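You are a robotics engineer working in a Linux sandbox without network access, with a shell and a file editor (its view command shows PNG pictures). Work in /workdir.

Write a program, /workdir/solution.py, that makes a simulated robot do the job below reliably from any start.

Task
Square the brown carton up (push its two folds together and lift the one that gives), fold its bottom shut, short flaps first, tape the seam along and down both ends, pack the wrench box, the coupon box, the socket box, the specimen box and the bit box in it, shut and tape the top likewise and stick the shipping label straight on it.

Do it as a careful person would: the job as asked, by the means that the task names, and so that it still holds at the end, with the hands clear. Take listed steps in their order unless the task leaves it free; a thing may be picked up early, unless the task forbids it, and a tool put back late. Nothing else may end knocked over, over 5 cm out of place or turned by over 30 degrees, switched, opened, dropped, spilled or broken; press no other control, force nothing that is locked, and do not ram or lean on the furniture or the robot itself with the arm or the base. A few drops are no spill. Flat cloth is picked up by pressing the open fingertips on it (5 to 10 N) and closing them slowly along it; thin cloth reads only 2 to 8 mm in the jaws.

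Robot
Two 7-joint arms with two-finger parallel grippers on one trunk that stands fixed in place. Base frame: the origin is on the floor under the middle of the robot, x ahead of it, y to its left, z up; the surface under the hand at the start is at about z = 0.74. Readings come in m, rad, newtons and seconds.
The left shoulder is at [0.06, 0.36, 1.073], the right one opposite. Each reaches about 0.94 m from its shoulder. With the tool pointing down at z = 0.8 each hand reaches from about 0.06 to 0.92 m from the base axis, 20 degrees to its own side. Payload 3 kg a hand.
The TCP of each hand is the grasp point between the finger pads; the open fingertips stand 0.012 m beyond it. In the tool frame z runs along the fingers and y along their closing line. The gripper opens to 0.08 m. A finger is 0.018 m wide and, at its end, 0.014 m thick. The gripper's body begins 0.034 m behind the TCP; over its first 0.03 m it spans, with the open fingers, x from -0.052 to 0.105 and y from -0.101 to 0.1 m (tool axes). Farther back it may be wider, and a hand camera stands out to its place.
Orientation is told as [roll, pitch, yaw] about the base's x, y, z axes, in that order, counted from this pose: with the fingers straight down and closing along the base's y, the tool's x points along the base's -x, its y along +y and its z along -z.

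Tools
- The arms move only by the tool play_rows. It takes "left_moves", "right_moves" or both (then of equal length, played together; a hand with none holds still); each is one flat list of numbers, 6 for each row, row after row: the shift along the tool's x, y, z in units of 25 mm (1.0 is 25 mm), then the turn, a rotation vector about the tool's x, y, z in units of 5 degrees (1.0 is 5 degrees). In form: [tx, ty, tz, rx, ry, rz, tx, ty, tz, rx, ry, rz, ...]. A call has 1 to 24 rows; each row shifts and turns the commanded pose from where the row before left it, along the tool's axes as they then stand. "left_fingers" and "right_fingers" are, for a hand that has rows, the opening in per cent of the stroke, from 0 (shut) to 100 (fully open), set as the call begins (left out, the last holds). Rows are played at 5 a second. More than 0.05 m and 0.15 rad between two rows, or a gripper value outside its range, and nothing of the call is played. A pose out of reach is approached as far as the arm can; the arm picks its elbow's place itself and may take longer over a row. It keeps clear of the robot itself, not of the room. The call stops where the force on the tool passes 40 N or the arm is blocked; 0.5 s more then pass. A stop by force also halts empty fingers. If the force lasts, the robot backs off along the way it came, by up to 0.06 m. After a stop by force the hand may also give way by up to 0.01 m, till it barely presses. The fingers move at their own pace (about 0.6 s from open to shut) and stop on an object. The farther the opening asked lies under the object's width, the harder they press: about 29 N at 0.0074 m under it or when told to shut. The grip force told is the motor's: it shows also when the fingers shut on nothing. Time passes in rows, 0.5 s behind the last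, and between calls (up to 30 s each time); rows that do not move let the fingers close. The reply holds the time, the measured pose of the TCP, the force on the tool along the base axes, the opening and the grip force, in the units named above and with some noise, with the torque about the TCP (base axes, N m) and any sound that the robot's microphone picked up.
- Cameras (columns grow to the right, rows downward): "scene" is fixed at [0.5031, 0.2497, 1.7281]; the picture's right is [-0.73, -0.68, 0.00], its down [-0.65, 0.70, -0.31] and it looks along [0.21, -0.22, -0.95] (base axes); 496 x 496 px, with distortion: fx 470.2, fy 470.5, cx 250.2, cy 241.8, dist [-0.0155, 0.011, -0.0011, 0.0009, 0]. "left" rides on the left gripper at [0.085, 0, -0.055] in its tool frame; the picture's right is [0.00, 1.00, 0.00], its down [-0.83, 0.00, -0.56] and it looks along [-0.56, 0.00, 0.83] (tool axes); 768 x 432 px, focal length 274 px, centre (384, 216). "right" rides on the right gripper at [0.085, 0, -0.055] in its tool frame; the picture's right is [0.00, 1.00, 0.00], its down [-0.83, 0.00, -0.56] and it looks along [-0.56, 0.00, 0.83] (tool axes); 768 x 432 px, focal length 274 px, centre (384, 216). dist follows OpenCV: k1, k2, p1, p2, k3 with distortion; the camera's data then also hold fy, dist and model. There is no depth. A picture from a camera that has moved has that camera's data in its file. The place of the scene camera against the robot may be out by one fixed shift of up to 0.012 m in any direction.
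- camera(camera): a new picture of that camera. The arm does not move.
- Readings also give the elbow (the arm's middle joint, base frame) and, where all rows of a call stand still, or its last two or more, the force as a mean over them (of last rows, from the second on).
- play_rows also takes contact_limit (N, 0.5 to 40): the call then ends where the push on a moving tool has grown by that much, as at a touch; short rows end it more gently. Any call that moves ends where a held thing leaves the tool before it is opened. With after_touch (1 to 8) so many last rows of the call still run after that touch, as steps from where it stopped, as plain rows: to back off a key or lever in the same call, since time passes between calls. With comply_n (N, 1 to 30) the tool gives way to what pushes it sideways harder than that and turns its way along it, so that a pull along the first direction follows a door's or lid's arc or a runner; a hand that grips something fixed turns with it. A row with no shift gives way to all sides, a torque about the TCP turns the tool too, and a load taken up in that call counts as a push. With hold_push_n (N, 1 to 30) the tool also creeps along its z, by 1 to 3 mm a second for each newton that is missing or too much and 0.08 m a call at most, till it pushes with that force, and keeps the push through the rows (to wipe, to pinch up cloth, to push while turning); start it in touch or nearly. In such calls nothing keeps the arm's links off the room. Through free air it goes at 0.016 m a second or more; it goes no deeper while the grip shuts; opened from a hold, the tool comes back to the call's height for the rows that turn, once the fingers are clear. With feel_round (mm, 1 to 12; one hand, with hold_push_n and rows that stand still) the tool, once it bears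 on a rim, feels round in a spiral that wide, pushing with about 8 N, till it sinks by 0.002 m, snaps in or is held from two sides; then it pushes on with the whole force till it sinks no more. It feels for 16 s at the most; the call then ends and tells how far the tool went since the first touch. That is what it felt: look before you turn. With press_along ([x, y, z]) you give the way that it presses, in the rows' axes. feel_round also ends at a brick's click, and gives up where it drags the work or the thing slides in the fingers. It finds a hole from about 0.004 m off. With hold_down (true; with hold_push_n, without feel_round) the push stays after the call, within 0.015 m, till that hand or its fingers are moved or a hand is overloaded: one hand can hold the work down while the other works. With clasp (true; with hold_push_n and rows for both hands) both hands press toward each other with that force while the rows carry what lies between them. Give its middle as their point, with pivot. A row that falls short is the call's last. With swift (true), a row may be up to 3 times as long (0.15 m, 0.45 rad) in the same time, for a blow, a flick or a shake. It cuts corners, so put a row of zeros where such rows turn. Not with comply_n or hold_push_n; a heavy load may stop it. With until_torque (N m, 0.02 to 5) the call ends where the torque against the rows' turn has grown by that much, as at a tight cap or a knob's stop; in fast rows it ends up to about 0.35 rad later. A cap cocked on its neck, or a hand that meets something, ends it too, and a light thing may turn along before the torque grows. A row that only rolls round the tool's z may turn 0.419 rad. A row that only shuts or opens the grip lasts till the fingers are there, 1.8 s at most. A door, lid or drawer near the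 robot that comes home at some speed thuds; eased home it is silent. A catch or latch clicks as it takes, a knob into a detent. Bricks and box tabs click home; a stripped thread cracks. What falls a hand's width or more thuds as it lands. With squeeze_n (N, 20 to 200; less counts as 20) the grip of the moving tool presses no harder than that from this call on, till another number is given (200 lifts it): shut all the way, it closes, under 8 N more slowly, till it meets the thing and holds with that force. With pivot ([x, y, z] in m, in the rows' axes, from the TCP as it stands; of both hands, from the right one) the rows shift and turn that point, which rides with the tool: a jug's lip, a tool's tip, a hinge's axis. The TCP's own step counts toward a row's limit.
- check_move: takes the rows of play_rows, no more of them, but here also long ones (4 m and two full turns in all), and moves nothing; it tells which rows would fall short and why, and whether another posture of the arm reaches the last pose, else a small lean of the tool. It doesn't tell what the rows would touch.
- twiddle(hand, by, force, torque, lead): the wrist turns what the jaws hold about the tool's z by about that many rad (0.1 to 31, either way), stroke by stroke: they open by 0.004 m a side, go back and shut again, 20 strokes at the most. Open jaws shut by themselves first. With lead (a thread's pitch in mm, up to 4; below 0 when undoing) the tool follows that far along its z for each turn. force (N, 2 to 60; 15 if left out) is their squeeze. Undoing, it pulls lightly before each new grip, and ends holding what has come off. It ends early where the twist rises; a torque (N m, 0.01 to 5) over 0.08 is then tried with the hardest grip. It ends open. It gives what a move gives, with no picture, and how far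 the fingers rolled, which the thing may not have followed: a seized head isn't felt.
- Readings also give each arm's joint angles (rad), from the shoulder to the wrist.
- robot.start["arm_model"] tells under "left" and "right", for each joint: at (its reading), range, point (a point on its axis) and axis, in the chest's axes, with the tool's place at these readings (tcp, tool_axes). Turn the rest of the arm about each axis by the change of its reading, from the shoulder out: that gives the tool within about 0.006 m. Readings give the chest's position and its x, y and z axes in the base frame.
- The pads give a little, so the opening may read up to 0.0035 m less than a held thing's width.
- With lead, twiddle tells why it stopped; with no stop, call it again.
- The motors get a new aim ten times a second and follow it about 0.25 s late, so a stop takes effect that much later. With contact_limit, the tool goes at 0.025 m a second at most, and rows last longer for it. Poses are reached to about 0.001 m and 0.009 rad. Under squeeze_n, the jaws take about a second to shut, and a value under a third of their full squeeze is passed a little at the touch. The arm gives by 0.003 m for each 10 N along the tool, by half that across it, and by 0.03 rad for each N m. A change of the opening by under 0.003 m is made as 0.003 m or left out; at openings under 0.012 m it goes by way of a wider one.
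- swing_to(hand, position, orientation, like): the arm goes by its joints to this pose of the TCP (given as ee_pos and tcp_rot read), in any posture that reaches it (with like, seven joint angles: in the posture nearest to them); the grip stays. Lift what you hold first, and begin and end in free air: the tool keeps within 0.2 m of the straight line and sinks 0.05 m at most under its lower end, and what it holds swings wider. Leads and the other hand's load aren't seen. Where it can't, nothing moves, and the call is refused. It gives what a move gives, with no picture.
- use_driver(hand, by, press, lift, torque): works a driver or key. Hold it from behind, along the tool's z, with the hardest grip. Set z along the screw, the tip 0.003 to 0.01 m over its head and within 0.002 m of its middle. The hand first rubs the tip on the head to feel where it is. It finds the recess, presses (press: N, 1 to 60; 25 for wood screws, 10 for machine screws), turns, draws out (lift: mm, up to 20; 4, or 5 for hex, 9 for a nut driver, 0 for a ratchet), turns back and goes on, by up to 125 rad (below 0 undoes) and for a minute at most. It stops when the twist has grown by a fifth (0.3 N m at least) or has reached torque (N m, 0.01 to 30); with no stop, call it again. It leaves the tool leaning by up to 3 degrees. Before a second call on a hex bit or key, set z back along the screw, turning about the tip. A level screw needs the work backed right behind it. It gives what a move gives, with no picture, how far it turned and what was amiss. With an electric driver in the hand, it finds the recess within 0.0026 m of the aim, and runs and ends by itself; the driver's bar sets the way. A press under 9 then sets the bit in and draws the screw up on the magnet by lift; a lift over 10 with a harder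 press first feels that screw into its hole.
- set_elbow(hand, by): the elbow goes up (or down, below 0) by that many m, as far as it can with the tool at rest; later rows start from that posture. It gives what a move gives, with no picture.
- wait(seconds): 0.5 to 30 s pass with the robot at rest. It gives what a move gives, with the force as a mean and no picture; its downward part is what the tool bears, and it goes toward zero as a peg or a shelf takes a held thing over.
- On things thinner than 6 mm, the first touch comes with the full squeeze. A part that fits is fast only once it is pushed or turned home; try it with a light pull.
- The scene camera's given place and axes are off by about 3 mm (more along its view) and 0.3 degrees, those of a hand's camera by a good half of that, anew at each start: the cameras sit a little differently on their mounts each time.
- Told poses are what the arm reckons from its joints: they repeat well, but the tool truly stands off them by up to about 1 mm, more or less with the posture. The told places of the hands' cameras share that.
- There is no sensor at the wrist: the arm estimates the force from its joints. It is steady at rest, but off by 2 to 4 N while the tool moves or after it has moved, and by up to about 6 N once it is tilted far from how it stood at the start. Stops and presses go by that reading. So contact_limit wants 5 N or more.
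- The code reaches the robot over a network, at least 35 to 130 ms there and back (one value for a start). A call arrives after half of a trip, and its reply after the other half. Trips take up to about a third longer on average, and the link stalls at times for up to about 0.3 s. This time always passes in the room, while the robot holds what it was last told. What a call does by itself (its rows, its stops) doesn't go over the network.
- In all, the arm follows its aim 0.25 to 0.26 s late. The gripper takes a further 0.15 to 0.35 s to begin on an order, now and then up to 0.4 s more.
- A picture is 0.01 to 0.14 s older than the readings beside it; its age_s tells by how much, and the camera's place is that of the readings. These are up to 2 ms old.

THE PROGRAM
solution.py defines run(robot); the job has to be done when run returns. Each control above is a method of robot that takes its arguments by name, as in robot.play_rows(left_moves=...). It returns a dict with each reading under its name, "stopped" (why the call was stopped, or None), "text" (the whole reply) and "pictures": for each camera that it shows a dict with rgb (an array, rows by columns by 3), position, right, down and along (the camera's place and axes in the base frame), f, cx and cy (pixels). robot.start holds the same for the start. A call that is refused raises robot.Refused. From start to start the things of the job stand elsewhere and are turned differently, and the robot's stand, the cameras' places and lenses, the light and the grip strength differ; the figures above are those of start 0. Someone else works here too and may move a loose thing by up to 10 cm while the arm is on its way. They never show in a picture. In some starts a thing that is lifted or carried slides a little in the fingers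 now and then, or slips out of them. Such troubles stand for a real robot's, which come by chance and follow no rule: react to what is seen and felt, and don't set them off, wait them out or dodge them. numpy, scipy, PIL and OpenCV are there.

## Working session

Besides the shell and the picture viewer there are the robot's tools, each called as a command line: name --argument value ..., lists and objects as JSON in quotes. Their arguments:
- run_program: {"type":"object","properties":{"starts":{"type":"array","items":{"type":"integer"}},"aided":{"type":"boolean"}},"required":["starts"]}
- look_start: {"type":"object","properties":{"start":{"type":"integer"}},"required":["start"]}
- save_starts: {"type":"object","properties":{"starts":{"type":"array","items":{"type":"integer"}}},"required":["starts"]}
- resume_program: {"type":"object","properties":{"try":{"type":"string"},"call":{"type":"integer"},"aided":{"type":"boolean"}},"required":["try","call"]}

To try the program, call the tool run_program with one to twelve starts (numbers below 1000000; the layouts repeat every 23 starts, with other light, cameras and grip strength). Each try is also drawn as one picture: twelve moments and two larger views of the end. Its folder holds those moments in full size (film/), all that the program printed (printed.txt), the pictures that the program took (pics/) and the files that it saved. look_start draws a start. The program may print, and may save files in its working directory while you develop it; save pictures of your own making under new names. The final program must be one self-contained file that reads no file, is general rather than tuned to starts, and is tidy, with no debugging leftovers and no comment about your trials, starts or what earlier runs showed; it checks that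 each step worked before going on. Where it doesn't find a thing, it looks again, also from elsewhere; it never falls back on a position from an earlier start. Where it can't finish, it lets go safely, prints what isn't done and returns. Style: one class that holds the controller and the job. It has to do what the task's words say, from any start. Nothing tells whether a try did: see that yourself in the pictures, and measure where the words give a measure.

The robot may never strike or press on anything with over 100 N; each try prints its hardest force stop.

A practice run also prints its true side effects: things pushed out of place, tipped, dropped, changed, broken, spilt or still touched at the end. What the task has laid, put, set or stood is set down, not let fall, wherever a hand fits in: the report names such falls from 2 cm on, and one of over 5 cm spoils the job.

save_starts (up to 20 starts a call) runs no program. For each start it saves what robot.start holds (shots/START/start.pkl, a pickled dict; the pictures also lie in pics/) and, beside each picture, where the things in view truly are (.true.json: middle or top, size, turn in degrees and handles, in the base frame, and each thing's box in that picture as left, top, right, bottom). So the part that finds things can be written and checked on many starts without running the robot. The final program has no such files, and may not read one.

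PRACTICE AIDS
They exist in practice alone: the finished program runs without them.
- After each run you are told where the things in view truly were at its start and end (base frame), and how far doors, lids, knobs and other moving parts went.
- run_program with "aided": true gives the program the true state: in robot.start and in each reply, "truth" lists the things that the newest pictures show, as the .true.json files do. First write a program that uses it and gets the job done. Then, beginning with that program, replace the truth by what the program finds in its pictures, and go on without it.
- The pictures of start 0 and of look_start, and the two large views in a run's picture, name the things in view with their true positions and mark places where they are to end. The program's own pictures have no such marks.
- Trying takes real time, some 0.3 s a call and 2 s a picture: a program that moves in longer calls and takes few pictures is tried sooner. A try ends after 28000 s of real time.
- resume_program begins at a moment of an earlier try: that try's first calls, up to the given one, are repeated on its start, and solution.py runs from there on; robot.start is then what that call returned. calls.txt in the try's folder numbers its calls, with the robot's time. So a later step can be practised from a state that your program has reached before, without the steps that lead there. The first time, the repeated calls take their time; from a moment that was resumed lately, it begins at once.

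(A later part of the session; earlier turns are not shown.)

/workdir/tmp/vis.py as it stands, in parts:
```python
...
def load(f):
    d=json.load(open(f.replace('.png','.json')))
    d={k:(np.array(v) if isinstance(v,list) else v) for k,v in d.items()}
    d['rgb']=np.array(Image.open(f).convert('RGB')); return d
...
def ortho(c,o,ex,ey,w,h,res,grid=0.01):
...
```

View /workdir/tmp/m.png

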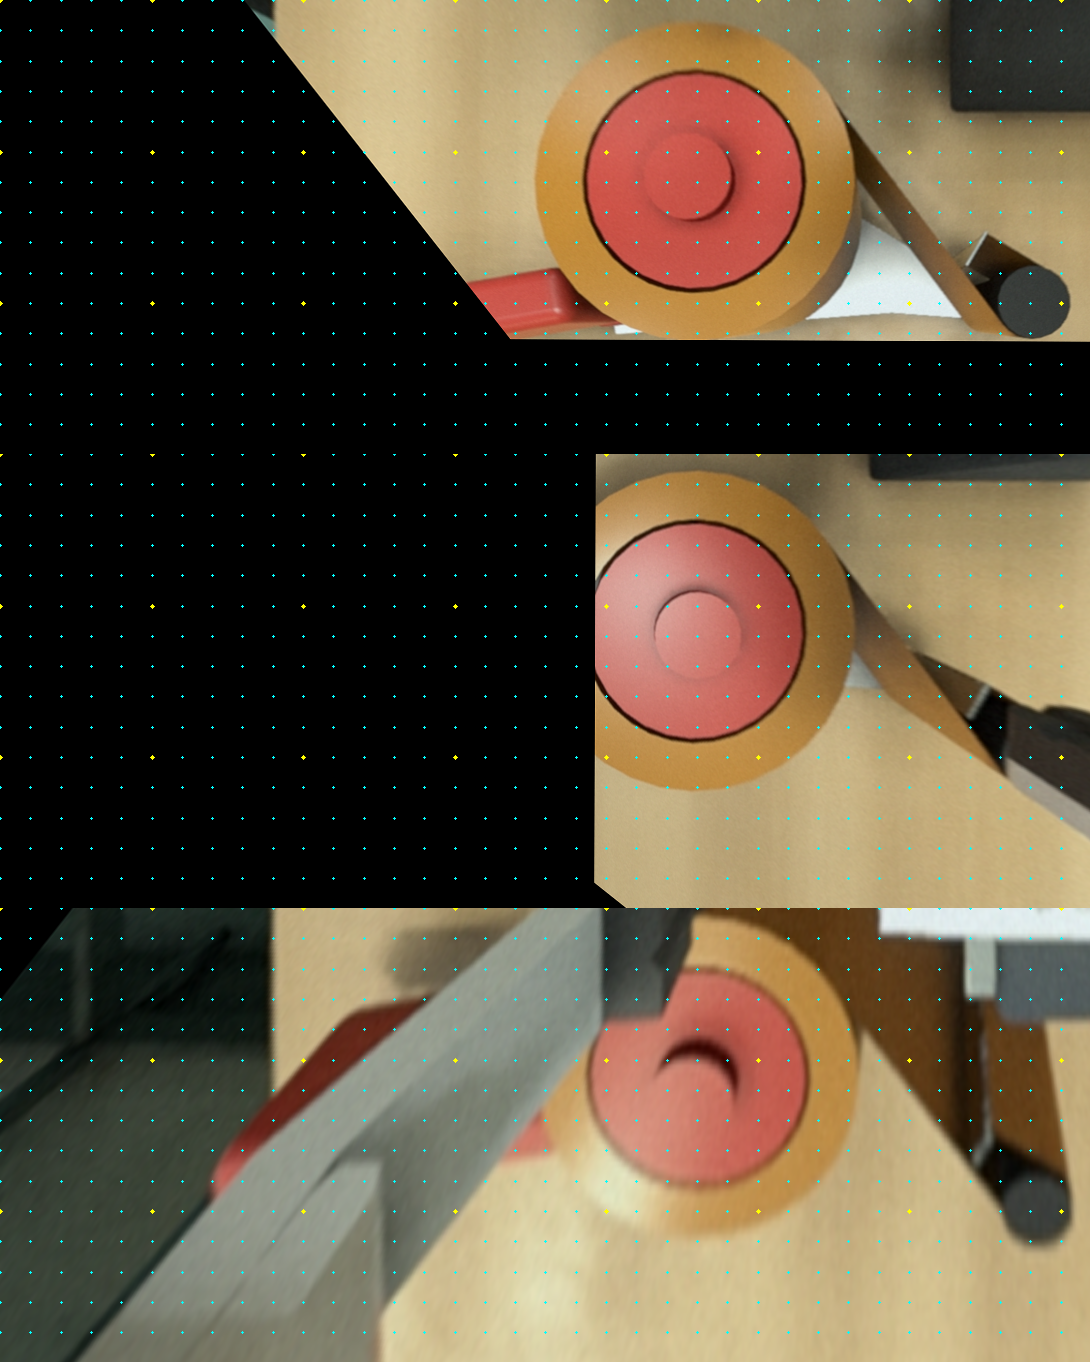

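View /workdir/tmp/m2.png

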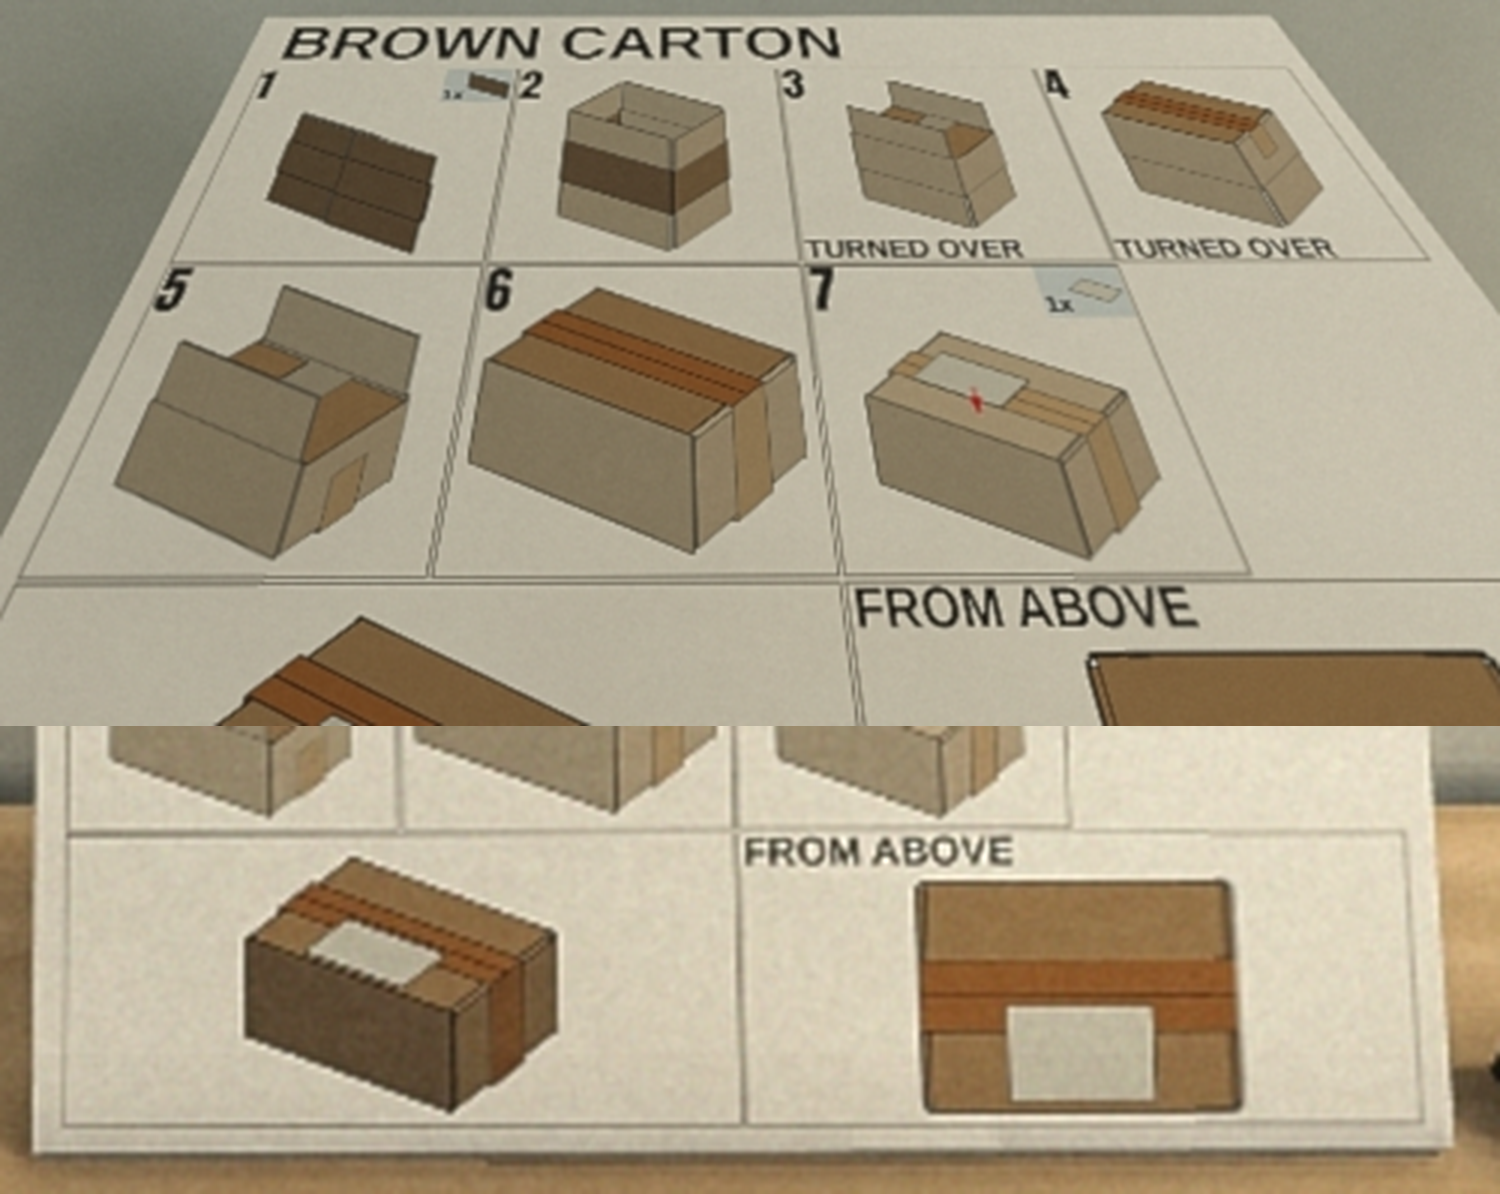

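```bash
mkdir -p /workdir/dev; cd /workdir; cat > dev/lib.py <<'E'
import numpy as np, json
from scipy.spatial.transform import Rotation as Rot
R0=np.diag([-1.,1,-1]); L,R='left','right'
X,Y,Z=np.eye(3)
def V(*a): return np.array(a,float)
def unit(v): v=np.asarray(v,float); return v/np.linalg.norm(v)
def rot(axis,deg): return Rot.from_rotvec(unit(axis)*np.radians(deg)).as_matrix()
def rpy(r,p,y): return Rot.from_euler('xyz',[r,p,y],degrees=True).as_matrix()@R0
def frame(z,x):
    z=unit(z); x=np.asarray(x,float); x=unit(x-z*(x@z)); return np.column_stack([x,np.cross(z,x),z])
def f3(v,n=3): return '['+' '.join(f'{a:.{n}f}' for a in v)+']'
class B:
    def __init__(s,robot):
        s.r=robot; s.last=robot.start; s.cmd={h:s.pose(h) for h in (L,R)}; s.n=0; s.verbose=True
    def pose(s,h):
        return np.array(s.last[h+'_ee_pos']), Rot.from_euler('xyz',s.last[h+'_tcp_rot']).as_matrix()@R0
    def force(s,h): return np.array(s.last[h+'_contact_force'])
    def gap(s,h): return s.last[h+'_finger_gap']
    def sync(s,*hs):
        for h in hs or (L,R): s.cmd[h]=s.pose(h)
    def path(s,ways,step=0.04,turn=7.5,fingers=None,still=0,tag='',**k):
        """ways: hand -> list of (p,R), equal lengths"""
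        rows={h:[] for h in ways}; poses={h:[] for h in ways}; cur={h:s.cmd[h] for h in ways}
        for i in range(len(next(iter(ways.values())))):
            d={h:(np.asarray(w[i][0],float)-cur[h][0],Rot.from_matrix(cur[h][1].T@w[i][1]).as_rotvec()) for h,w in ways.items()}
            n=int(max(1,*[np.ceil(np.linalg.norm(a)/step-1e-6) for a,b in d.values()],*[np.ceil(np.degrees(np.linalg.norm(b))/turn-1e-6) for a,b in d.values()]))
            for h,(a,b) in d.items():
                p,Q=cur[h]
                for j in range(n):
                    rows[h].append([*(Q.T@a/n/0.025),*(np.degrees(b/n)/5)])
                    p=p+a/n; Q=Q@Rot.from_rotvec(b/n).as_matrix(); poses[h].append((p,Q))
                cur[h]=(p,Q)
        for h in ways:
            rows[h]+=[[0]*6]*still; poses[h]+=[cur[h]]*still
        N=len(next(iter(rows.values())))
        for i in range(0,N,24):
            a={h+'_moves':[float(v) for r in rows[h][i:i+24] for v in r] for h in ways}
            for h,f in (fingers or {}).items(): a[h+'_fingers']=float(np.clip(f/0.0008,0,100))
            s.last=s.r.play_rows(**a,**k); s.n+=1
            for h in ways: s.cmd[h]=poses[h][min(i+24,N)-1]
            extra=[l for l in s.last['text'].split('\n') if not l.startswith(('clock','left_','right_','chest','left joints','right joints'))]
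            if s.verbose or extra:
                print(s.n,tag,*[f"{h[0]} e{f3((s.pose(h)[0]-s.cmd[h][0])*1e3,1)} {np.degrees(Rot.from_matrix(s.pose(h)[1]@s.cmd[h][1].T).magnitude()):.1f}d F{f3(s.force(h),1)} g{s.gap(h)*1e3:.1f}" for h in ways],*extra)
            if s.last['stopped'] or any('short' in e or 'reach' in e for e in extra) or 'hold_push_n' in k:
                s.sync(*ways)
                if s.last['stopped']: return False
        return True
    def go(s,h,p,Q=None,grip=None,**k):
        return s.path({h:[(p,s.cmd[h][1] if Q is None else Q)]},fingers=None if grip is None else {h:grip},**k)
    def go2(s,l,r,**k): return s.path({L:[l],R:[r]},**k)
    def by(s,h,d,**k): return s.go(h,s.cmd[h][0]+np.asarray(d),**k)
    def grip(s,h,w,**k): return s.go(h,s.cmd[h][0],grip=w,**k)
    def swing(s,h,p,Q,like=None):
        a={} if like is None else {'like':[float(v) for v in like]}
        s.last=s.r.swing_to(hand=h,position=[float(v) for v in p],orientation=[float(v) for v in Rot.from_matrix(Q@R0).as_euler('xyz')],**a); s.n+=1; s.sync(h)
        print(s.n,'swing',h,f3((s.pose(h)[0]-p)*1e3,1),s.last[h+'_joint angles'],s.last['stopped'])
    def wait(s,t): s.last=s.r.wait(seconds=t); s.n+=1
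    def look(s,c='scene'):
        r=s.r.camera(camera=c); s.n+=1; s.truth={t['name']:t for t in r.get('truth') or []}
        return r['pictures'][c]
    def tell(s,c='scene',tag=''):
        s.look(c); T=s.truth
        o=[f"{k.replace('brown carton ','').replace(' flap','').replace('bottom','b').replace('top','t')}:{t['now']:.0f}" for k,t in sorted(T.items()) if 'now' in t]
        for k in ('brown carton','brown carton inside'):
            if k in T: o.append(f"{k[6:]} {T[k].get('centre',T[k].get('top'))} y{T[k]['yaw']} t{T[k].get('tilt')}")
        print(s.n,'TRUE',tag,*o)
E
cat > dev/mk.sh <<'E'
#!/bin/bash
# usage: mk.sh < experiment  -> solution.py
cd /workdir; cat dev/lib.py > solution.py; cat >> solution.py
E
chmod +x dev/mk.sh; dev/mk.sh <<'E'
def run(robot):
    b=B(robot)
    QL=frame(-Z,Y); QR=frame(-Z,-Y)
    x=0.72; A=0.097; C=-0.267
    b.go2((V(x,A+0.022,0.85),QL),(V(x,C-0.025,0.85),QR),fingers={L:0.04,R:0.04})
    b.look(L); b.look(R)
    b.go2((V(x,A+0.022,0.7535),QL),(V(x,C-0.025,0.7535),QR),step=0.02)
    b.look(L); b.look(R)
    for i in range(10):
        b.go2((V(x,A+0.022-0.002*(i+1),0.7535),QL),(V(x,C-0.025+0.002*(i+1),0.7535),QR),still=3)
    b.tell()
    b.look(L); b.look(R)
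E
```

```text
(no output)
```

run_program --starts '[9]' --aided true

```text
start 9: the program ran to its end; ended at 19 s after 19 calls; force stops 0; side effects: sp carton is still touched; sp carton right is still touched; sp carton left is still touched; picture: runs/005_start9/film.png
truly, at the start (base frame, m): brown carton middle [0.72, -0.01, 0.742], turned -90.0 degrees; wrench box middle [0.755, 0.295, 0.751], turned 1.0 degrees; brown carton inside top [0.678, -0.01, 0.818], turned -90.0 degrees; coupon box middle [0.71, 0.195, 0.752], turned -92.0 degrees; socket box middle [0.625, 0.195, 0.756], turned -87.0 degrees; specimen box middle [0.79, 0.195, 0.755], turned -86.0 degrees; bit box middle [0.87, 0.195, 0.754], turned -93.0 degrees; shipping label middle [0.893, -0.345, 0.815], turned -90.0 degrees; brown carton back bottom flap middle [0.634, -0.16, 0.751], turned to 0.0 degrees (shut 90.0, open 0.0); brown carton back wall middle [0.72, -0.16, 0.751], turned to 178.0 degrees (shut 90.0, open 0.0); brown carton left bottom flap middle [0.638, 0.02, 0.748], turned to 0.0 degrees (shut 90.0, open 0.0); brown carton front bottom flap middle [0.634, -0.01, 0.742], turned to 0.0 degrees (shut 90.0, open 0.0); brown carton left wall middle [0.72, 0.02, 0.748], turned to 2.0 degrees (shut 90.0, open 0.0); brown carton back top flap middle [0.806, -0.16, 0.751], turned to 0.0 degrees (shut 90.0, open 0.0)
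truly, at the end (base frame, m): brown carton middle [0.72, -0.011, 0.742], turned -90.0 degrees; wrench box middle [0.755, 0.295, 0.751], turned 1.0 degrees; brown carton inside top [0.678, -0.011, 0.818], turned -90.0 degrees; coupon box middle [0.71, 0.195, 0.752], turned -92.0 degrees; socket box middle [0.625, 0.195, 0.756], turned -87.0 degrees; specimen box middle [0.79, 0.195, 0.755], turned -86.0 degrees; bit box middle [0.87, 0.195, 0.754], turned -93.0 degrees; shipping label middle [0.893, -0.345, 0.815], turned -90.0 degrees; brown carton left wall middle [0.72, 0.019, 0.748], turned to 2.0 degrees (shut 90.0, open 0.0); brown carton right wall middle [0.72, -0.191, 0.744], turned to 2.0 degrees (shut 90.0, open 0.0); brown carton back wall middle [0.72, -0.161, 0.751], turned to 178.0 degrees (shut 90.0, open 0.0); brown carton left top flap middle [0.803, 0.019, 0.748], turned to 0.0 degrees (shut 90.0, open 0.0); brown carton right bottom flap middle [0.638, -0.191, 0.744], turned to -0.0 degrees (shut 90.0, open 0.0); brown carton left bottom flap middle [0.638, 0.019, 0.748], turned to 0.0 degrees (shut 90.0, open 0.0); brown carton right top flap middle [0.803, -0.191, 0.744], turned to -0.0 degrees (shut 90.0, open 0.0); brown carton back bottom flap middle [0.634, -0.161, 0.751], turned to 0.0 degrees (shut 90.0, open 0.0)
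truly, parts that move: brown carton back bottom flap turns from 90 (shut) to 0 (open) degrees: 0 at the start, 0 to 0 on the way, 0 at the end; brown carton back wall turns from 90 (shut) to 0 (open) degrees: 178 at the start, 178 to 178 on the way, 178 at the end; brown carton left bottom flap turns from 90 (shut) to 0 (open) degrees: 0 at the start, 0 to 0 on the way, 0 at the end; brown carton front bottom flap turns from 90 (shut) to 0 (open) degrees: 0 at the start, 0 to 0 on the way, 0 at the end; brown carton left wall turns from 90 (shut) to 0 (open) degrees: 2 at the start, 2 to 2 on the way, 2 at the end; brown carton back top flap turns from 90 (shut) to 0 (open) degrees: 0 at the start, 0 to 0 on the way, 0 at the end; brown carton left top flap turns from 90 (shut) to 0 (open) degrees: 0 at the start, 0 to 0 on the way, 0 at the end; brown carton front top flap turns from 90 (shut) to 0 (open) degrees: 0 at the start, 0 to 0 on the way, 0 at the end
1  l e[-0.3 0.1 -0.2] 0.2d F[0.9 1.3 0.7] g40.0 r e[-0.1 -0.1 1.5] 0.4d F[0.8 1.6 1.2] g40.0
4  l e[0.5 0.2 -0.3] 0.2d F[-0.1 1.7 0.3] g40.0 r e[0.7 -0.3 1.2] 0.2d F[-0.9 0.0 0.9] g40.0
7  l e[0.3 -0.3 -0.5] 0.2d F[0.3 2.4 -0.5] g40.0 r e[0.6 -0.7 0.4] 0.2d F[-0.9 0.0 0.8] g40.0
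8  l e[0.5 0.2 -0.4] 0.2d F[0.1 2.4 -0.3] g40.0 r e[0.3 0.0 0.4] 0.2d F[-1.1 -0.5 1.0] g40.0
9  l e[0.4 0.1 -0.3] 0.2d F[-0.1 2.9 -0.7] g40.0 r e[0.3 -0.6 0.3] 0.2d F[-0.1 -0.1 1.9] g40.0
10  l e[0.2 0.2 -0.3] 0.2d F[0.7 2.4 -0.6] g40.0 r e[0.5 -0.4 0.4] 0.2d F[0.6 -0.6 0.8] g40.0
11  l e[0.1 0.7 -0.3] 0.2d F[0.8 1.9 -0.2] g40.0 r e[0.1 -0.5 0.4] 0.2d F[1.1 -0.4 1.3] g40.0
12  l e[0.3 0.4 -0.4] 0.2d F[0.1 3.0 -0.5] g40.0 r e[-0.2 -0.3 0.3] 0.2d F[0.9 -0.6 2.6] g40.0
13  l e[0.0 0.2 -0.5] 0.2d F[0.0 3.4 0.0] g40.0 r e[-0.1 0.2 0.5] 0.2d F[-0.4 -0.5 2.0] g40.0
14  l e[0.9 0.3 -0.3] 0.2d F[0.1 2.9 -0.4] g40.0 r e[0.3 -0.5 0.5] 0.2d F[0.4 0.2 2.5] g40.0
15  l e[0.3 1.6 -0.4] 0.2d F[0.5 5.6 -0.6] g40.0 r e[0.2 -1.2 0.6] 0.2d F[-0.8 -2.4 0.7] g40.0
16  l e[1.3 3.3 -0.4] 0.3d F[-0.6 8.5 -0.6] g40.0 r e[0.1 -3.3 0.6] 0.1d F[-0.5 -6.2 0.8] g40.0
17 TRUE  back b:0 back wall:178 left b:0 left t:0 left wall:2 right b:-0 right t:-0 right wall:2 carton [0.72, -0.011, 0.742] y-90.0 t0 carton inside [0.678, -0.011, 0.818] y-90.0 tNone
```

```bash
cd /workdir; cat > dev/sheet.py <<'E'
#!/usr/bin/env python3
# sheet.py RUN cols scale sel... ; sel: indices/slices into sorted pictures (without the start's)
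import sys,glob
from PIL import Image, ImageDraw
run=sorted(glob.glob(f'/workdir/runs/{sys.argv[1]}*'))[-1] if sys.argv[1]!='last' else sorted(glob.glob('/workdir/runs/*'))[-1]
cols=int(sys.argv[2]); sc=float(sys.argv[3])
fs=sorted(glob.glob(run+'/pics/*.png'),key=lambda f:int(f.split('/')[-1].split('_')[0]))
fs=[f for f in fs if '/000_' not in f]
sel=[]
for a in sys.argv[4:] or [':']:
    if a in('left','right','scene'): fs=[f for f in fs if a in f.split('/')[-1]]; continue
    if a=='film': fs=sorted(glob.glob(run+'/film/*')); continue
    if a.startswith('n'): sel+=[f for f in fs if int(f.split('/')[-1].split('_')[0])==int(a[1:])]; continue
    sel+=eval(f'fs[{a}]') if ':' in a else [fs[int(a)]]
sel=sel or fs
ims=[]
for f in sel:
    i=Image.open(f).convert('RGB')
    if f.endswith(('left.png','right.png')): i=i.rotate(180)
    i=i.resize((int(i.width*sc),int(i.height*sc)),Image.LANCZOS); ImageDraw.Draw(i).text((3,3),f.split('/')[-1],fill=(255,255,0)); ims.append(i)
rows=[ims[i:i+cols] for i in range(0,len(ims),cols)]
W=Image.new('RGB',(max(sum(i.width for i in r) for r in rows),sum(max(i.height for i in r) for r in rows)))
y=0
for r in rows:
    x=0
    for i in r: W.paste(i,(x,y)); x+=i.width
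    y+=max(i.height for i in r)
W.save('/workdir/tmp/m.png'); print(run,len(fs),W.size)
E
chmod +x dev/sheet.py; dev/sheet.py last 2 0.8 -2:; ls runs/005_start9/film; python3 -c "
from PIL import Image; import glob
print(Image.open('runs/005_start9/film.png').size, Image.open(glob.glob('runs/005_start9/film/*')[0]).size)"
```

```text
/workdir/runs/005_start9 7 (1228, 345)
00_0s.png
01_0s.png
02_5s.png
03_5s.png
04_11s.png
05_11s.png
06_16s.png
07_16s.png
08_19s.png
09_19s.png
10_19s.png
11_19s.png
(1280, 1000) (640, 400)
```

View /workdir/tmp/m.png

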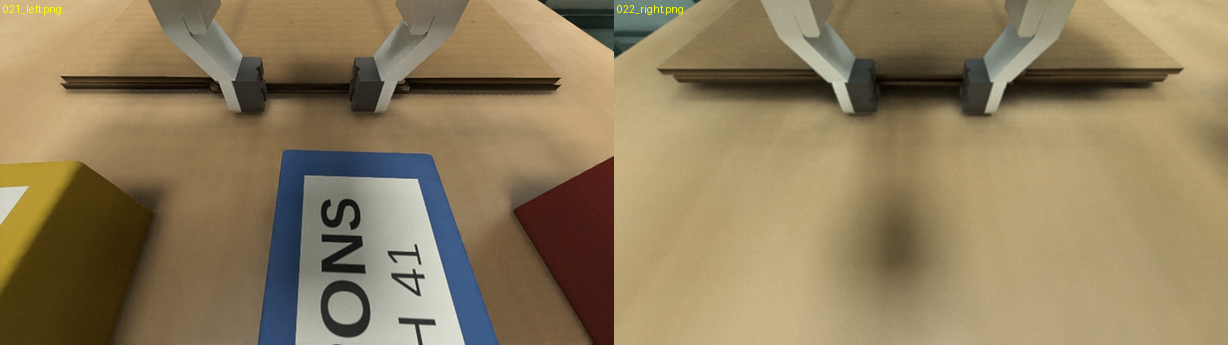

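View /workdir/runs/005_start9/film.png

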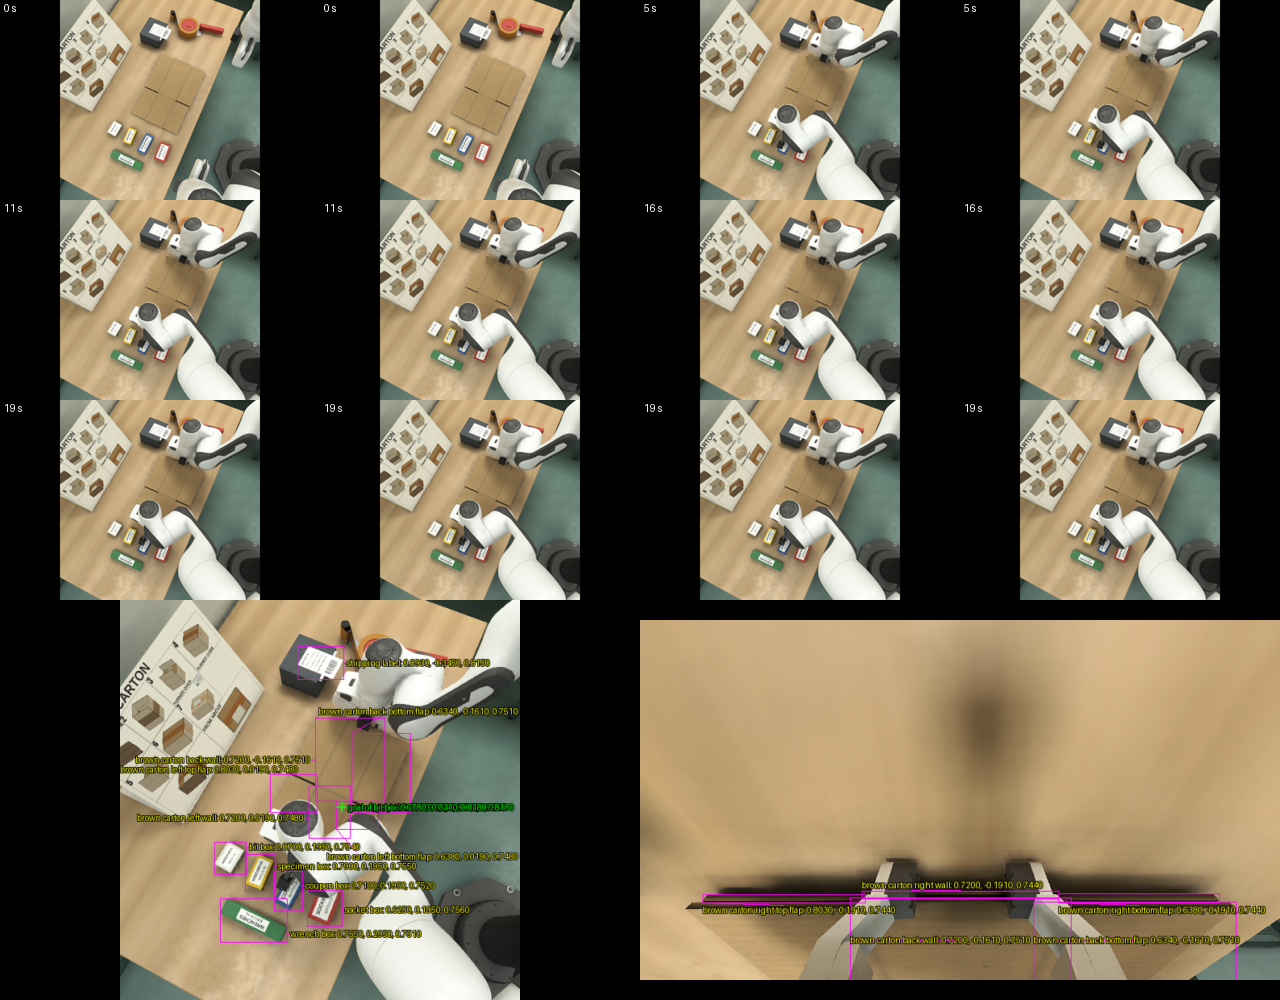

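```bash
cd /workdir; dev/mk.sh <<'E'
def run(robot):
    b=B(robot)
    QL=frame(-Z,Y); QR=frame(-Z,-Y)
    x=0.72
    pl=V(x,0.099,0.7535)
    def arc(a): 
        a=np.radians(a); return V(x,-0.116-0.15*np.cos(a)-0.003,0.7535+0.15*(np.sin(a)-0.035))
    b.go2((pl,QL),(arc(2),QR))
    for a in (6,10,20,30,40,50):
        b.go2((pl,QL),(arc(a),QR),step=0.005,still=2)
        if a in (10,30,50): b.tell(R)
    b.tell(L)
    b.go2((pl+0.01*Y,QL),(arc(50)-0.06*Y,QR),step=0.005)
    b.tell(R)
    b.wait(5)
    b.tell()
E
```

```text
(no output)
```

resume_program --try "005_start9" --call 16 --aided true

```text
start 9: the program ran to its end; ended at 39 s after 15 calls; force stops 1, the hardest at 42 N; side effects: none; picture: runs/006_start9/film.png
truly, at the start (base frame, m): brown carton middle [0.72, -0.01, 0.742], turned -90.0 degrees; wrench box middle [0.755, 0.295, 0.751], turned 1.0 degrees; brown carton inside top [0.678, -0.01, 0.818], turned -90.0 degrees; coupon box middle [0.71, 0.195, 0.752], turned -92.0 degrees; socket box middle [0.625, 0.195, 0.756], turned -87.0 degrees; specimen box middle [0.79, 0.195, 0.755], turned -86.0 degrees; bit box middle [0.87, 0.195, 0.754], turned -93.0 degrees; shipping label middle [0.893, -0.345, 0.815], turned -90.0 degrees; brown carton back bottom flap middle [0.634, -0.16, 0.751], turned to 0.0 degrees (shut 90.0, open 0.0); brown carton back wall middle [0.72, -0.16, 0.751], turned to 178.0 degrees (shut 90.0, open 0.0); brown carton left bottom flap middle [0.638, 0.02, 0.748], turned to 0.0 degrees (shut 90.0, open 0.0); brown carton front bottom flap middle [0.634, -0.01, 0.742], turned to 0.0 degrees (shut 90.0, open 0.0); brown carton left wall middle [0.72, 0.02, 0.748], turned to 2.0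 degrees (shut 90.0, open 0.0); brown carton back top flap middle [0.806, -0.16, 0.751], turned to 0.0 degrees (shut 90.0, open 0.0)
truly, at the end (base frame, m): brown carton middle [0.721, -0.006, 0.742], turned -90.0 degrees; wrench box middle [0.755, 0.295, 0.751], turned 1.0 degrees; brown carton inside top [0.679, -0.006, 0.818], turned -90.0 degrees; coupon box middle [0.71, 0.195, 0.752], turned -92.0 degrees; socket box middle [0.625, 0.195, 0.756], turned -87.0 degrees; specimen box middle [0.79, 0.195, 0.755], turned -86.0 degrees; bit box middle [0.87, 0.195, 0.754], turned -93.0 degrees; shipping label middle [0.893, -0.345, 0.815], turned -90.0 degrees; brown carton left wall middle [0.721, 0.024, 0.748], turned to 2.0 degrees (shut 90.0, open 0.0); brown carton left bottom flap middle [0.638, 0.024, 0.748], turned to 0.1 degrees (shut 90.0, open 0.0); brown carton left top flap middle [0.803, 0.025, 0.748], turned to 0.1 degrees (shut 90.0, open 0.0); brown carton front bottom flap middle [0.635, -0.006, 0.742], turned to 0.0 degrees (shut 90.0, open 0.0); brown carton front top flap middle [0.807, -0.005, 0.742], turned to 0.0 degrees (shut 90.0, open 0.0); brown carton right wall middle [0.722, -0.186, 0.744], turned to 2.0 degrees (shut 90.0, open 0.0); brown carton back wall middle [0.722, -0.156, 0.751], turned to 178.0 degrees (shut 90.0, open 0.0); brown carton right bottom flap middle [0.64, -0.186, 0.744], turned to 0.1 degrees (shut 90.0, open 0.0)
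truly, parts that move: brown carton back bottom flap turns from 90 (shut) to 0 (open) degrees: 0 at the start, 0 to 0 on the way, 0 at the end; brown carton back wall turns from 90 (shut) to 0 (open) degrees: 178 at the start, 178 to 178 on the way, 178 at the end; brown carton left bottom flap turns from 90 (shut) to 0 (open) degrees: 0 at the start, 0 to 0.1 on the way, 0.1 at the end; brown carton front bottom flap turns from 90 (shut) to 0 (open) degrees: 0 at the start, 0 to 0 on the way, 0 at the end; brown carton left wall turns from 90 (shut) to 0 (open) degrees: 2 at the start, 2 to 2.1 on the way, 2 at the end; brown carton back top flap turns from 90 (shut) to 0 (open) degrees: 0 at the start, 0 to 0 on the way, 0 at the end; brown carton left top flap turns from 90 (shut) to 0 (open) degrees: 0 at the start, 0 to 0.1 on the way, 0.1 at the end; brown carton front top flap turns from 90 (shut) to 0 (open) degrees: 0 at the start, 0 to 0 on the way, 0 at the end
1  l e[0.5 4.1 -0.3] 0.5d F[0.7 15.4 0.8] g40.0 r e[0.9 -5.3 0.6] 0.4d F[-0.2 -15.0 3.4] g40.0
2  l e[0.7 4.8 -0.4] 0.5d F[0.4 16.5 1.0] g40.0 r e[0.2 -5.3 -0.5] 0.4d F[-0.1 -15.4 -0.6] g40.0
3  l e[0.7 5.2 -0.5] 0.6d F[0.0 17.3 1.0] g40.0 r e[0.4 -5.9 -0.4] 0.4d F[-1.3 -16.2 1.4] g40.0
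4 TRUE  back wall:178 front t:0 left b:0 left t:0 left wall:2 right b:-0 right t:-0 right wall:2 carton [0.72, -0.009, 0.747] y-90.0 t3 carton inside [0.678, -0.005, 0.824] y-90.0 tNone
5  l e[0.8 6.5 -0.3] 0.7d F[-0.2 19.5 1.4] g40.0 r e[0.9 -8.5 0.3] 0.6d F[-1.4 -19.4 4.6] g40.0
6  l e[1.2 9.7 -0.7] 0.8d F[-0.6 24.4 2.7] g40.0 r e[1.5 -12.5 0.9] 0.8d F[0.4 -27.6 5.9] g40.0
7 TRUE  back wall:178 front t:0 left b:0 left t:0 left wall:2 right b:-0 right t:-0 right wall:2 carton [0.721, -0.003, 0.762] y-90.0 t11 carton inside [0.679, 0.012, 0.837] y-90.0 tNone
8  l e[1.9 14.5 -0.7] 0.7d F[-0.3 29.5 2.2] g40.0 r e[3.1 -16.4 4.1] 0.9d F[-1.5 -35.2 10.3] g40.0
9  l e[2.2 16.2 -0.7] 0.9d F[-0.8 2.4 0.0] g40.0 r e[2.8 -33.8 -10.2] 1.1d F[-0.1 -1.8 1.9] g40.0 stops so far: 1, the hardest at 42 N stopped in row 3 (right hand): the force on the tool passed its limit at 42 N (the readings are from after the stop); the commanded pose is now the measured one
10 TRUE  back wall:178 front t:0 left b:0 left t:0 left wall:2 right b:-0 right t:-0 right wall:2 carton [0.721, 0.005, 0.77] y-90.0 t16 carton inside [0.679, 0.025, 0.844] y-90.0 tNone
11 TRUE  back wall:178 front t:0 left b:0 left t:0 left wall:2 right b:-0 right t:-0 right wall:2 carton [0.722, 0.005, 0.77] y-90.0 t15 carton inside [0.679, 0.025, 0.844] y-90.0 tNone
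12  l e[-0.1 -1.3 -0.7] 0.5d F[0.2 1.6 -0.5] g40.0 r e[0.2 0.9 0.0] 0.3d F[-0.4 2.1 0.5] g40.0 stops so far: 1, the hardest at 42 N
13 TRUE  back wall:178 front b:0 front t:0 left b:0 left t:0 left wall:2 right b:0 right wall:2 carton [0.721, -0.006, 0.742] y-90.0 t0 carton inside [0.679, -0.006, 0.818] y-90.0 tNone
15 TRUE  back wall:178 front b:0 front t:0 left b:0 left t:0 left wall:2 right b:0 right wall:2 carton [0.721, -0.006, 0.742] y-90.0 t0 carton inside [0.679, -0.006, 0.818] y-90.0 tNone
```

```bash
cd /workdir; ls runs/006_start9/pics/*.png | xargs -n1 basename | tr '\n' ' '; python3 - <<'E'
from PIL import Image
import glob
a=Image.open('/workdir/runs/005_start9/pics/021_left.png').rotate(180).crop((220,60,420,160)).resize((800,400),Image.LANCZOS)
b=Image.open('/workdir/runs/005_start9/pics/022_right.png').rotate(180).crop((200,60,400,160)).resize((800,400),Image.LANCZOS)
fs=sorted(glob.glob('/workdir/runs/006_start9/pics/*right.png')); fl=sorted(glob.glob('/workdir/runs/006_start9/pics/*left.png'))
c=Image.open(fl[-1]).rotate(180).crop((220,40,420,140)).resize((800,400),Image.LANCZOS)
d=Image.open(fs[-3]).rotate(180).crop((200,60,400,160)).resize((800,400),Image.LANCZOS)
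W=Image.new('RGB',(1600,800))
for k,i in enumerate((a,b,c,d)): W.paste(i.point(lambda v:int(255*(v/255)**0.6)),((k%2)*800,(k//2)*400))
W.save('/workdir/tmp/m.png')
E
```

```text
025_right.png 029_right.png 032_right.png 033_left.png 036_right.png 039_scene.png 
```

View /workdir/tmp/m.png

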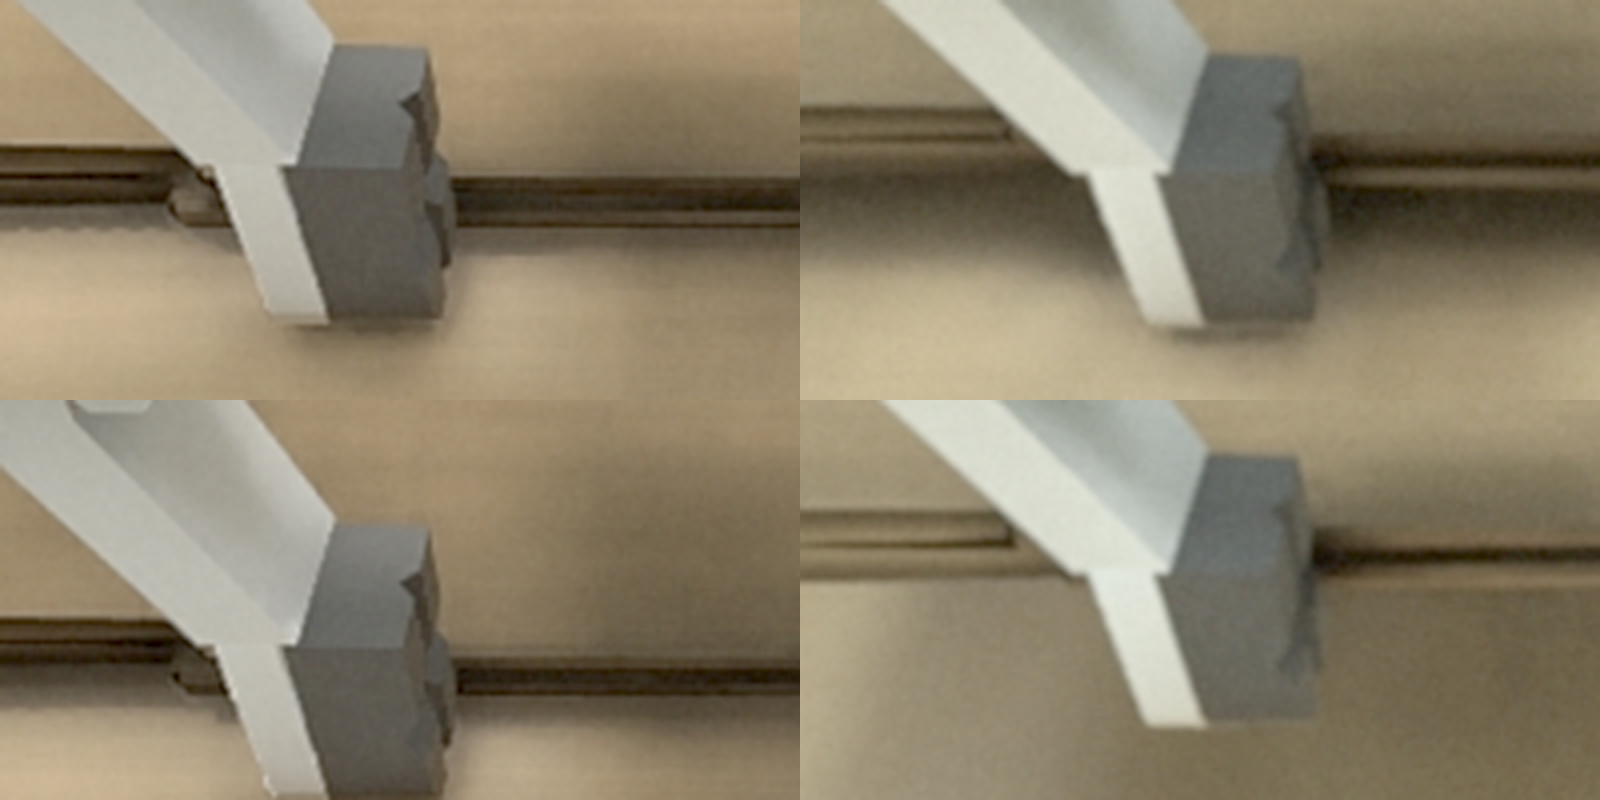

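```bash
cd /workdir; dev/mk.sh <<'E'
def run(robot):
    b=B(robot)
    x=0.72
    def tip(y,z,side,t):
        t=np.radians(t); Q=frame(V(0,-side*np.sin(t),-np.cos(t)),side*Y)
        return V(x,y,z)-Q@V(-0.009,0,0.012),Q
    A=0.095;C=-0.265
    b.go2(tip(A+0.01,0.83,1,7),tip(C-0.012,0.83,-1,7),fingers={L:0.04,R:0.04})
    b.go2(tip(A+0.01,0.742,1,7),tip(C-0.012,0.748,-1,7),step=0.02,still=2)
    b.go2(tip(A-0.002,0.742,1,7),tip(C+0.003,0.748,-1,7),step=0.005,still=3)
    b.go2(tip(A-0.002,0.742,1,7),tip(C+0.004,0.758,-1,7),step=0.005,still=3)
    b.tell(R)
    for i in range(1,6):
        b.go2(tip(A-0.002-0.001*i,0.742,1,7),tip(C+0.004+0.002*i,0.758+0.003*i,-1,7),step=0.005,still=3)
        b.tell(R)
    b.tell(L)
E
```

```text
(no output)
```

run_program --starts '[9]' --aided true

```text
start 9: the program ran to its end; ended at 16 s after 16 calls; force stops 0; side effects: sp carton is still touched; sp carton right is still touched; sp carton back is still touched; sp carton left is still touched; picture: runs/007_start9/film.png
truly, at the start (base frame, m): brown carton middle [0.72, -0.01, 0.742], turned -90.0 degrees; wrench box middle [0.755, 0.295, 0.751], turned 1.0 degrees; brown carton inside top [0.678, -0.01, 0.818], turned -90.0 degrees; coupon box middle [0.71, 0.195, 0.752], turned -92.0 degrees; socket box middle [0.625, 0.195, 0.756], turned -87.0 degrees; specimen box middle [0.79, 0.195, 0.755], turned -86.0 degrees; bit box middle [0.87, 0.195, 0.754], turned -93.0 degrees; shipping label middle [0.893, -0.345, 0.815], turned -90.0 degrees; brown carton back bottom flap middle [0.634, -0.16, 0.751], turned to 0.0 degrees (shut 90.0, open 0.0); brown carton back wall middle [0.72, -0.16, 0.751], turned to 178.0 degrees (shut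 90.0, open 0.0); brown carton left bottom flap middle [0.638, 0.02, 0.748], turned to 0.0 degrees (shut 90.0, open 0.0); brown carton front bottom flap middle [0.634, -0.01, 0.742], turned to 0.0 degrees (shut 90.0, open 0.0); brown carton left wall middle [0.72, 0.02, 0.748], turned to 2.0 degrees (shut 90.0, open 0.0); brown carton back top flap middle [0.806, -0.16, 0.751], turned to 0.0 degrees (shut 90.0, open 0.0)
truly, at the end (base frame, m): brown carton middle [0.721, -0.008, 0.742], turned -90.0 degrees; wrench box middle [0.755, 0.295, 0.751], turned 1.0 degrees; brown carton inside top [0.679, -0.008, 0.818], turned -90.0 degrees; coupon box middle [0.71, 0.195, 0.752], turned -92.0 degrees; socket box middle [0.625, 0.195, 0.756], turned -87.0 degrees; specimen box middle [0.79, 0.195, 0.755], turned -86.0 degrees; bit box middle [0.87, 0.195, 0.754], turned -93.0 degrees; shipping label middle [0.893, -0.345, 0.815], turned -90.0 degrees; brown carton left wall middle [0.721, 0.024, 0.761], turned to 11.8 degrees (shut 90.0, open 0.0); brown carton right wall middle [0.721, -0.187, 0.757], turned to 11.8 degrees (shut 90.0, open 0.0); brown carton back wall middle [0.721, -0.155, 0.776], turned to 168.2 degrees (shut 90.0, open 0.0); brown carton left top flap middle [0.803, 0.024, 0.761], turned to 0.0 degrees (shut 90.0, open 0.0); brown carton left bottom flap middle [0.638, 0.024, 0.761], turned to 0.0 degrees (shut 90.0, open 0.0); brown carton right top flap middle [0.803, -0.187, 0.757], turned to -0.0 degrees (shut 90.0, open 0.0); brown carton right bottom flap middle [0.638, -0.187, 0.757], turned to -0.0 degrees (shut 90.0, open 0.0); brown carton front top flap middle [0.807, -0.008, 0.742], turned to 0.0 degrees (shut 90.0, open 0.0)
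truly, parts that move: brown carton back bottom flap turns from 90 (shut) to 0 (open) degrees: 0 at the start, 0 to 0 on the way, 0 at the end; brown carton back wall turns from 90 (shut) to 0 (open) degrees: 178 at the start, 168.2 to 178 on the way, 168.2 at the end; brown carton left bottom flap turns from 90 (shut) to 0 (open) degrees: 0 at the start, 0 to 0 on the way, 0 at the end; brown carton front bottom flap turns from 90 (shut) to 0 (open) degrees: 0 at the start, 0 to 0 on the way, 0 at the end; brown carton left wall turns from 90 (shut) to 0 (open) degrees: 2 at the start, 2 to 11.8 on the way, 11.8 at the end; brown carton back top flap turns from 90 (shut) to 0 (open) degrees: 0 at the start, 0 to 0 on the way, 0 at the end; brown carton left top flap turns from 90 (shut) to 0 (open) degrees: 0 at the start, 0 to 0 on the way, 0 at the end; brown carton front top flap turns from 90 (shut) to 0 (open) degrees: 0 at the start, 0 to 0 on the way, 0 at the end
1  l e[0.6 0.7 -0.3] 0.3d F[0.9 0.6 0.1] g40.0 r e[0.5 -0.4 0.2] 0.2d F[1.2 1.9 0.6] g40.0
2  l e[0.7 0.6 0.6] 0.2d F[-0.5 1.6 3.5] g40.0 r e[0.3 -0.4 0.3] 0.2d F[-1.3 0.1 1.1] g40.0
3  l e[0.5 2.2 0.7] 0.4d F[0.7 8.4 2.1] g40.0 r e[0.8 -2.3 0.9] 0.3d F[-0.4 -4.4 1.2] g40.0
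4  l e[0.5 2.2 0.7] 0.3d F[0.8 9.0 3.0] g40.0 r e[0.4 -3.1 0.5] 0.4d F[-0.7 -4.8 1.0] g40.0
5 TRUE  back wall:178 front t:0 left b:0 left t:0 left wall:2 right b:-0 right t:-0 right wall:2 carton [0.72, -0.009, 0.745] y-90.0 t2 carton inside [0.678, -0.007, 0.821] y-90.0 tNone
6  l e[1.4 3.5 0.6] 0.3d F[-0.1 11.0 3.7] g40.0 r e[1.0 -4.4 0.6] 0.5d F[-0.2 -6.0 0.9] g40.0
7 TRUE  back wall:178 front t:0 left b:0 left t:0 left wall:2 right b:-0 right t:-0 right wall:2 carton [0.72, -0.009, 0.745] y-90.0 t2 carton inside [0.678, -0.006, 0.822] y-90.0 tNone
8  l e[1.4 4.6 0.6] 0.4d F[0.4 13.0 3.8] g40.0 r e[0.7 -5.6 0.4] 0.6d F[1.0 -9.0 1.9] g40.0
9 TRUE  back wall:175 front t:0 left b:0 left t:0 left wall:5 right b:-0 right t:-0 right wall:5 carton [0.72, -0.009, 0.744] y-90.0 t1 carton inside [0.678, -0.007, 0.821] y-90.0 tNone
10  l e[1.4 5.6 0.6] 0.4d F[0.3 13.3 3.8] g40.0 r e[0.9 -6.8 -0.0] 0.6d F[1.3 -12.3 3.5] g40.0
11 TRUE  back wall:171 front t:0 left b:0 left t:0 left wall:9 right b:-0 right t:-0 right wall:9 carton [0.72, -0.009, 0.742] y-90.0 t0 carton inside [0.678, -0.008, 0.818] y-90.0 tNone
12  l e[1.5 6.6 0.6] 0.5d F[0.9 15.6 3.8] g40.0 r e[1.0 -8.2 0.8] 0.6d F[-0.6 -14.5 3.9] g40.0
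13 TRUE  back wall:170 front t:0 left b:0 left t:0 left wall:10 right b:-0 right t:-0 right wall:10 carton [0.72, -0.008, 0.742] y-90.0 t0 carton inside [0.678, -0.008, 0.818] y-90.0 tNone
14  l e[1.6 7.8 0.6] 0.5d F[-0.5 17.4 4.5] g40.0 r e[1.5 -9.5 1.6] 0.8d F[-1.3 -15.5 6.1] g40.0
15 TRUE  back wall:168 front t:0 left b:0 left t:0 left wall:12 right b:-0 right t:-0 right wall:12 carton [0.721, -0.008, 0.742] y-90.0 t0 carton inside [0.679, -0.008, 0.818] y-90.0 tNone
16 TRUE  back wall:168 front t:0 left b:0 left t:0 left wall:12 right b:-0 right t:-0 right wall:12 carton [0.721, -0.008, 0.742] y-90.0 t0 carton inside [0.679, -0.008, 0.818] y-90.0 tNone
```

```bash
cd /workdir; python3 - <<'E'
import sys; sys.path.insert(0,'/workdir/tmp')
from vis import *
P='/workdir/runs/004_start9/pics/'
ims=[ortho(load(P+f),[0.75,y,1.20],[-1,0,0],[0,0,-1],0.3,0.28,0.0005) for f,y in (('027_left.png',-0.09),('029_left.png',-0.09),('033_left.png',-0.09))]
Image.fromarray(np.hstack(ims)).save('/workdir/tmp/m.png'); print(load(P+'027_left.png')['position'])
E
```

```text
[0.6001 0.1732 0.9802]
```

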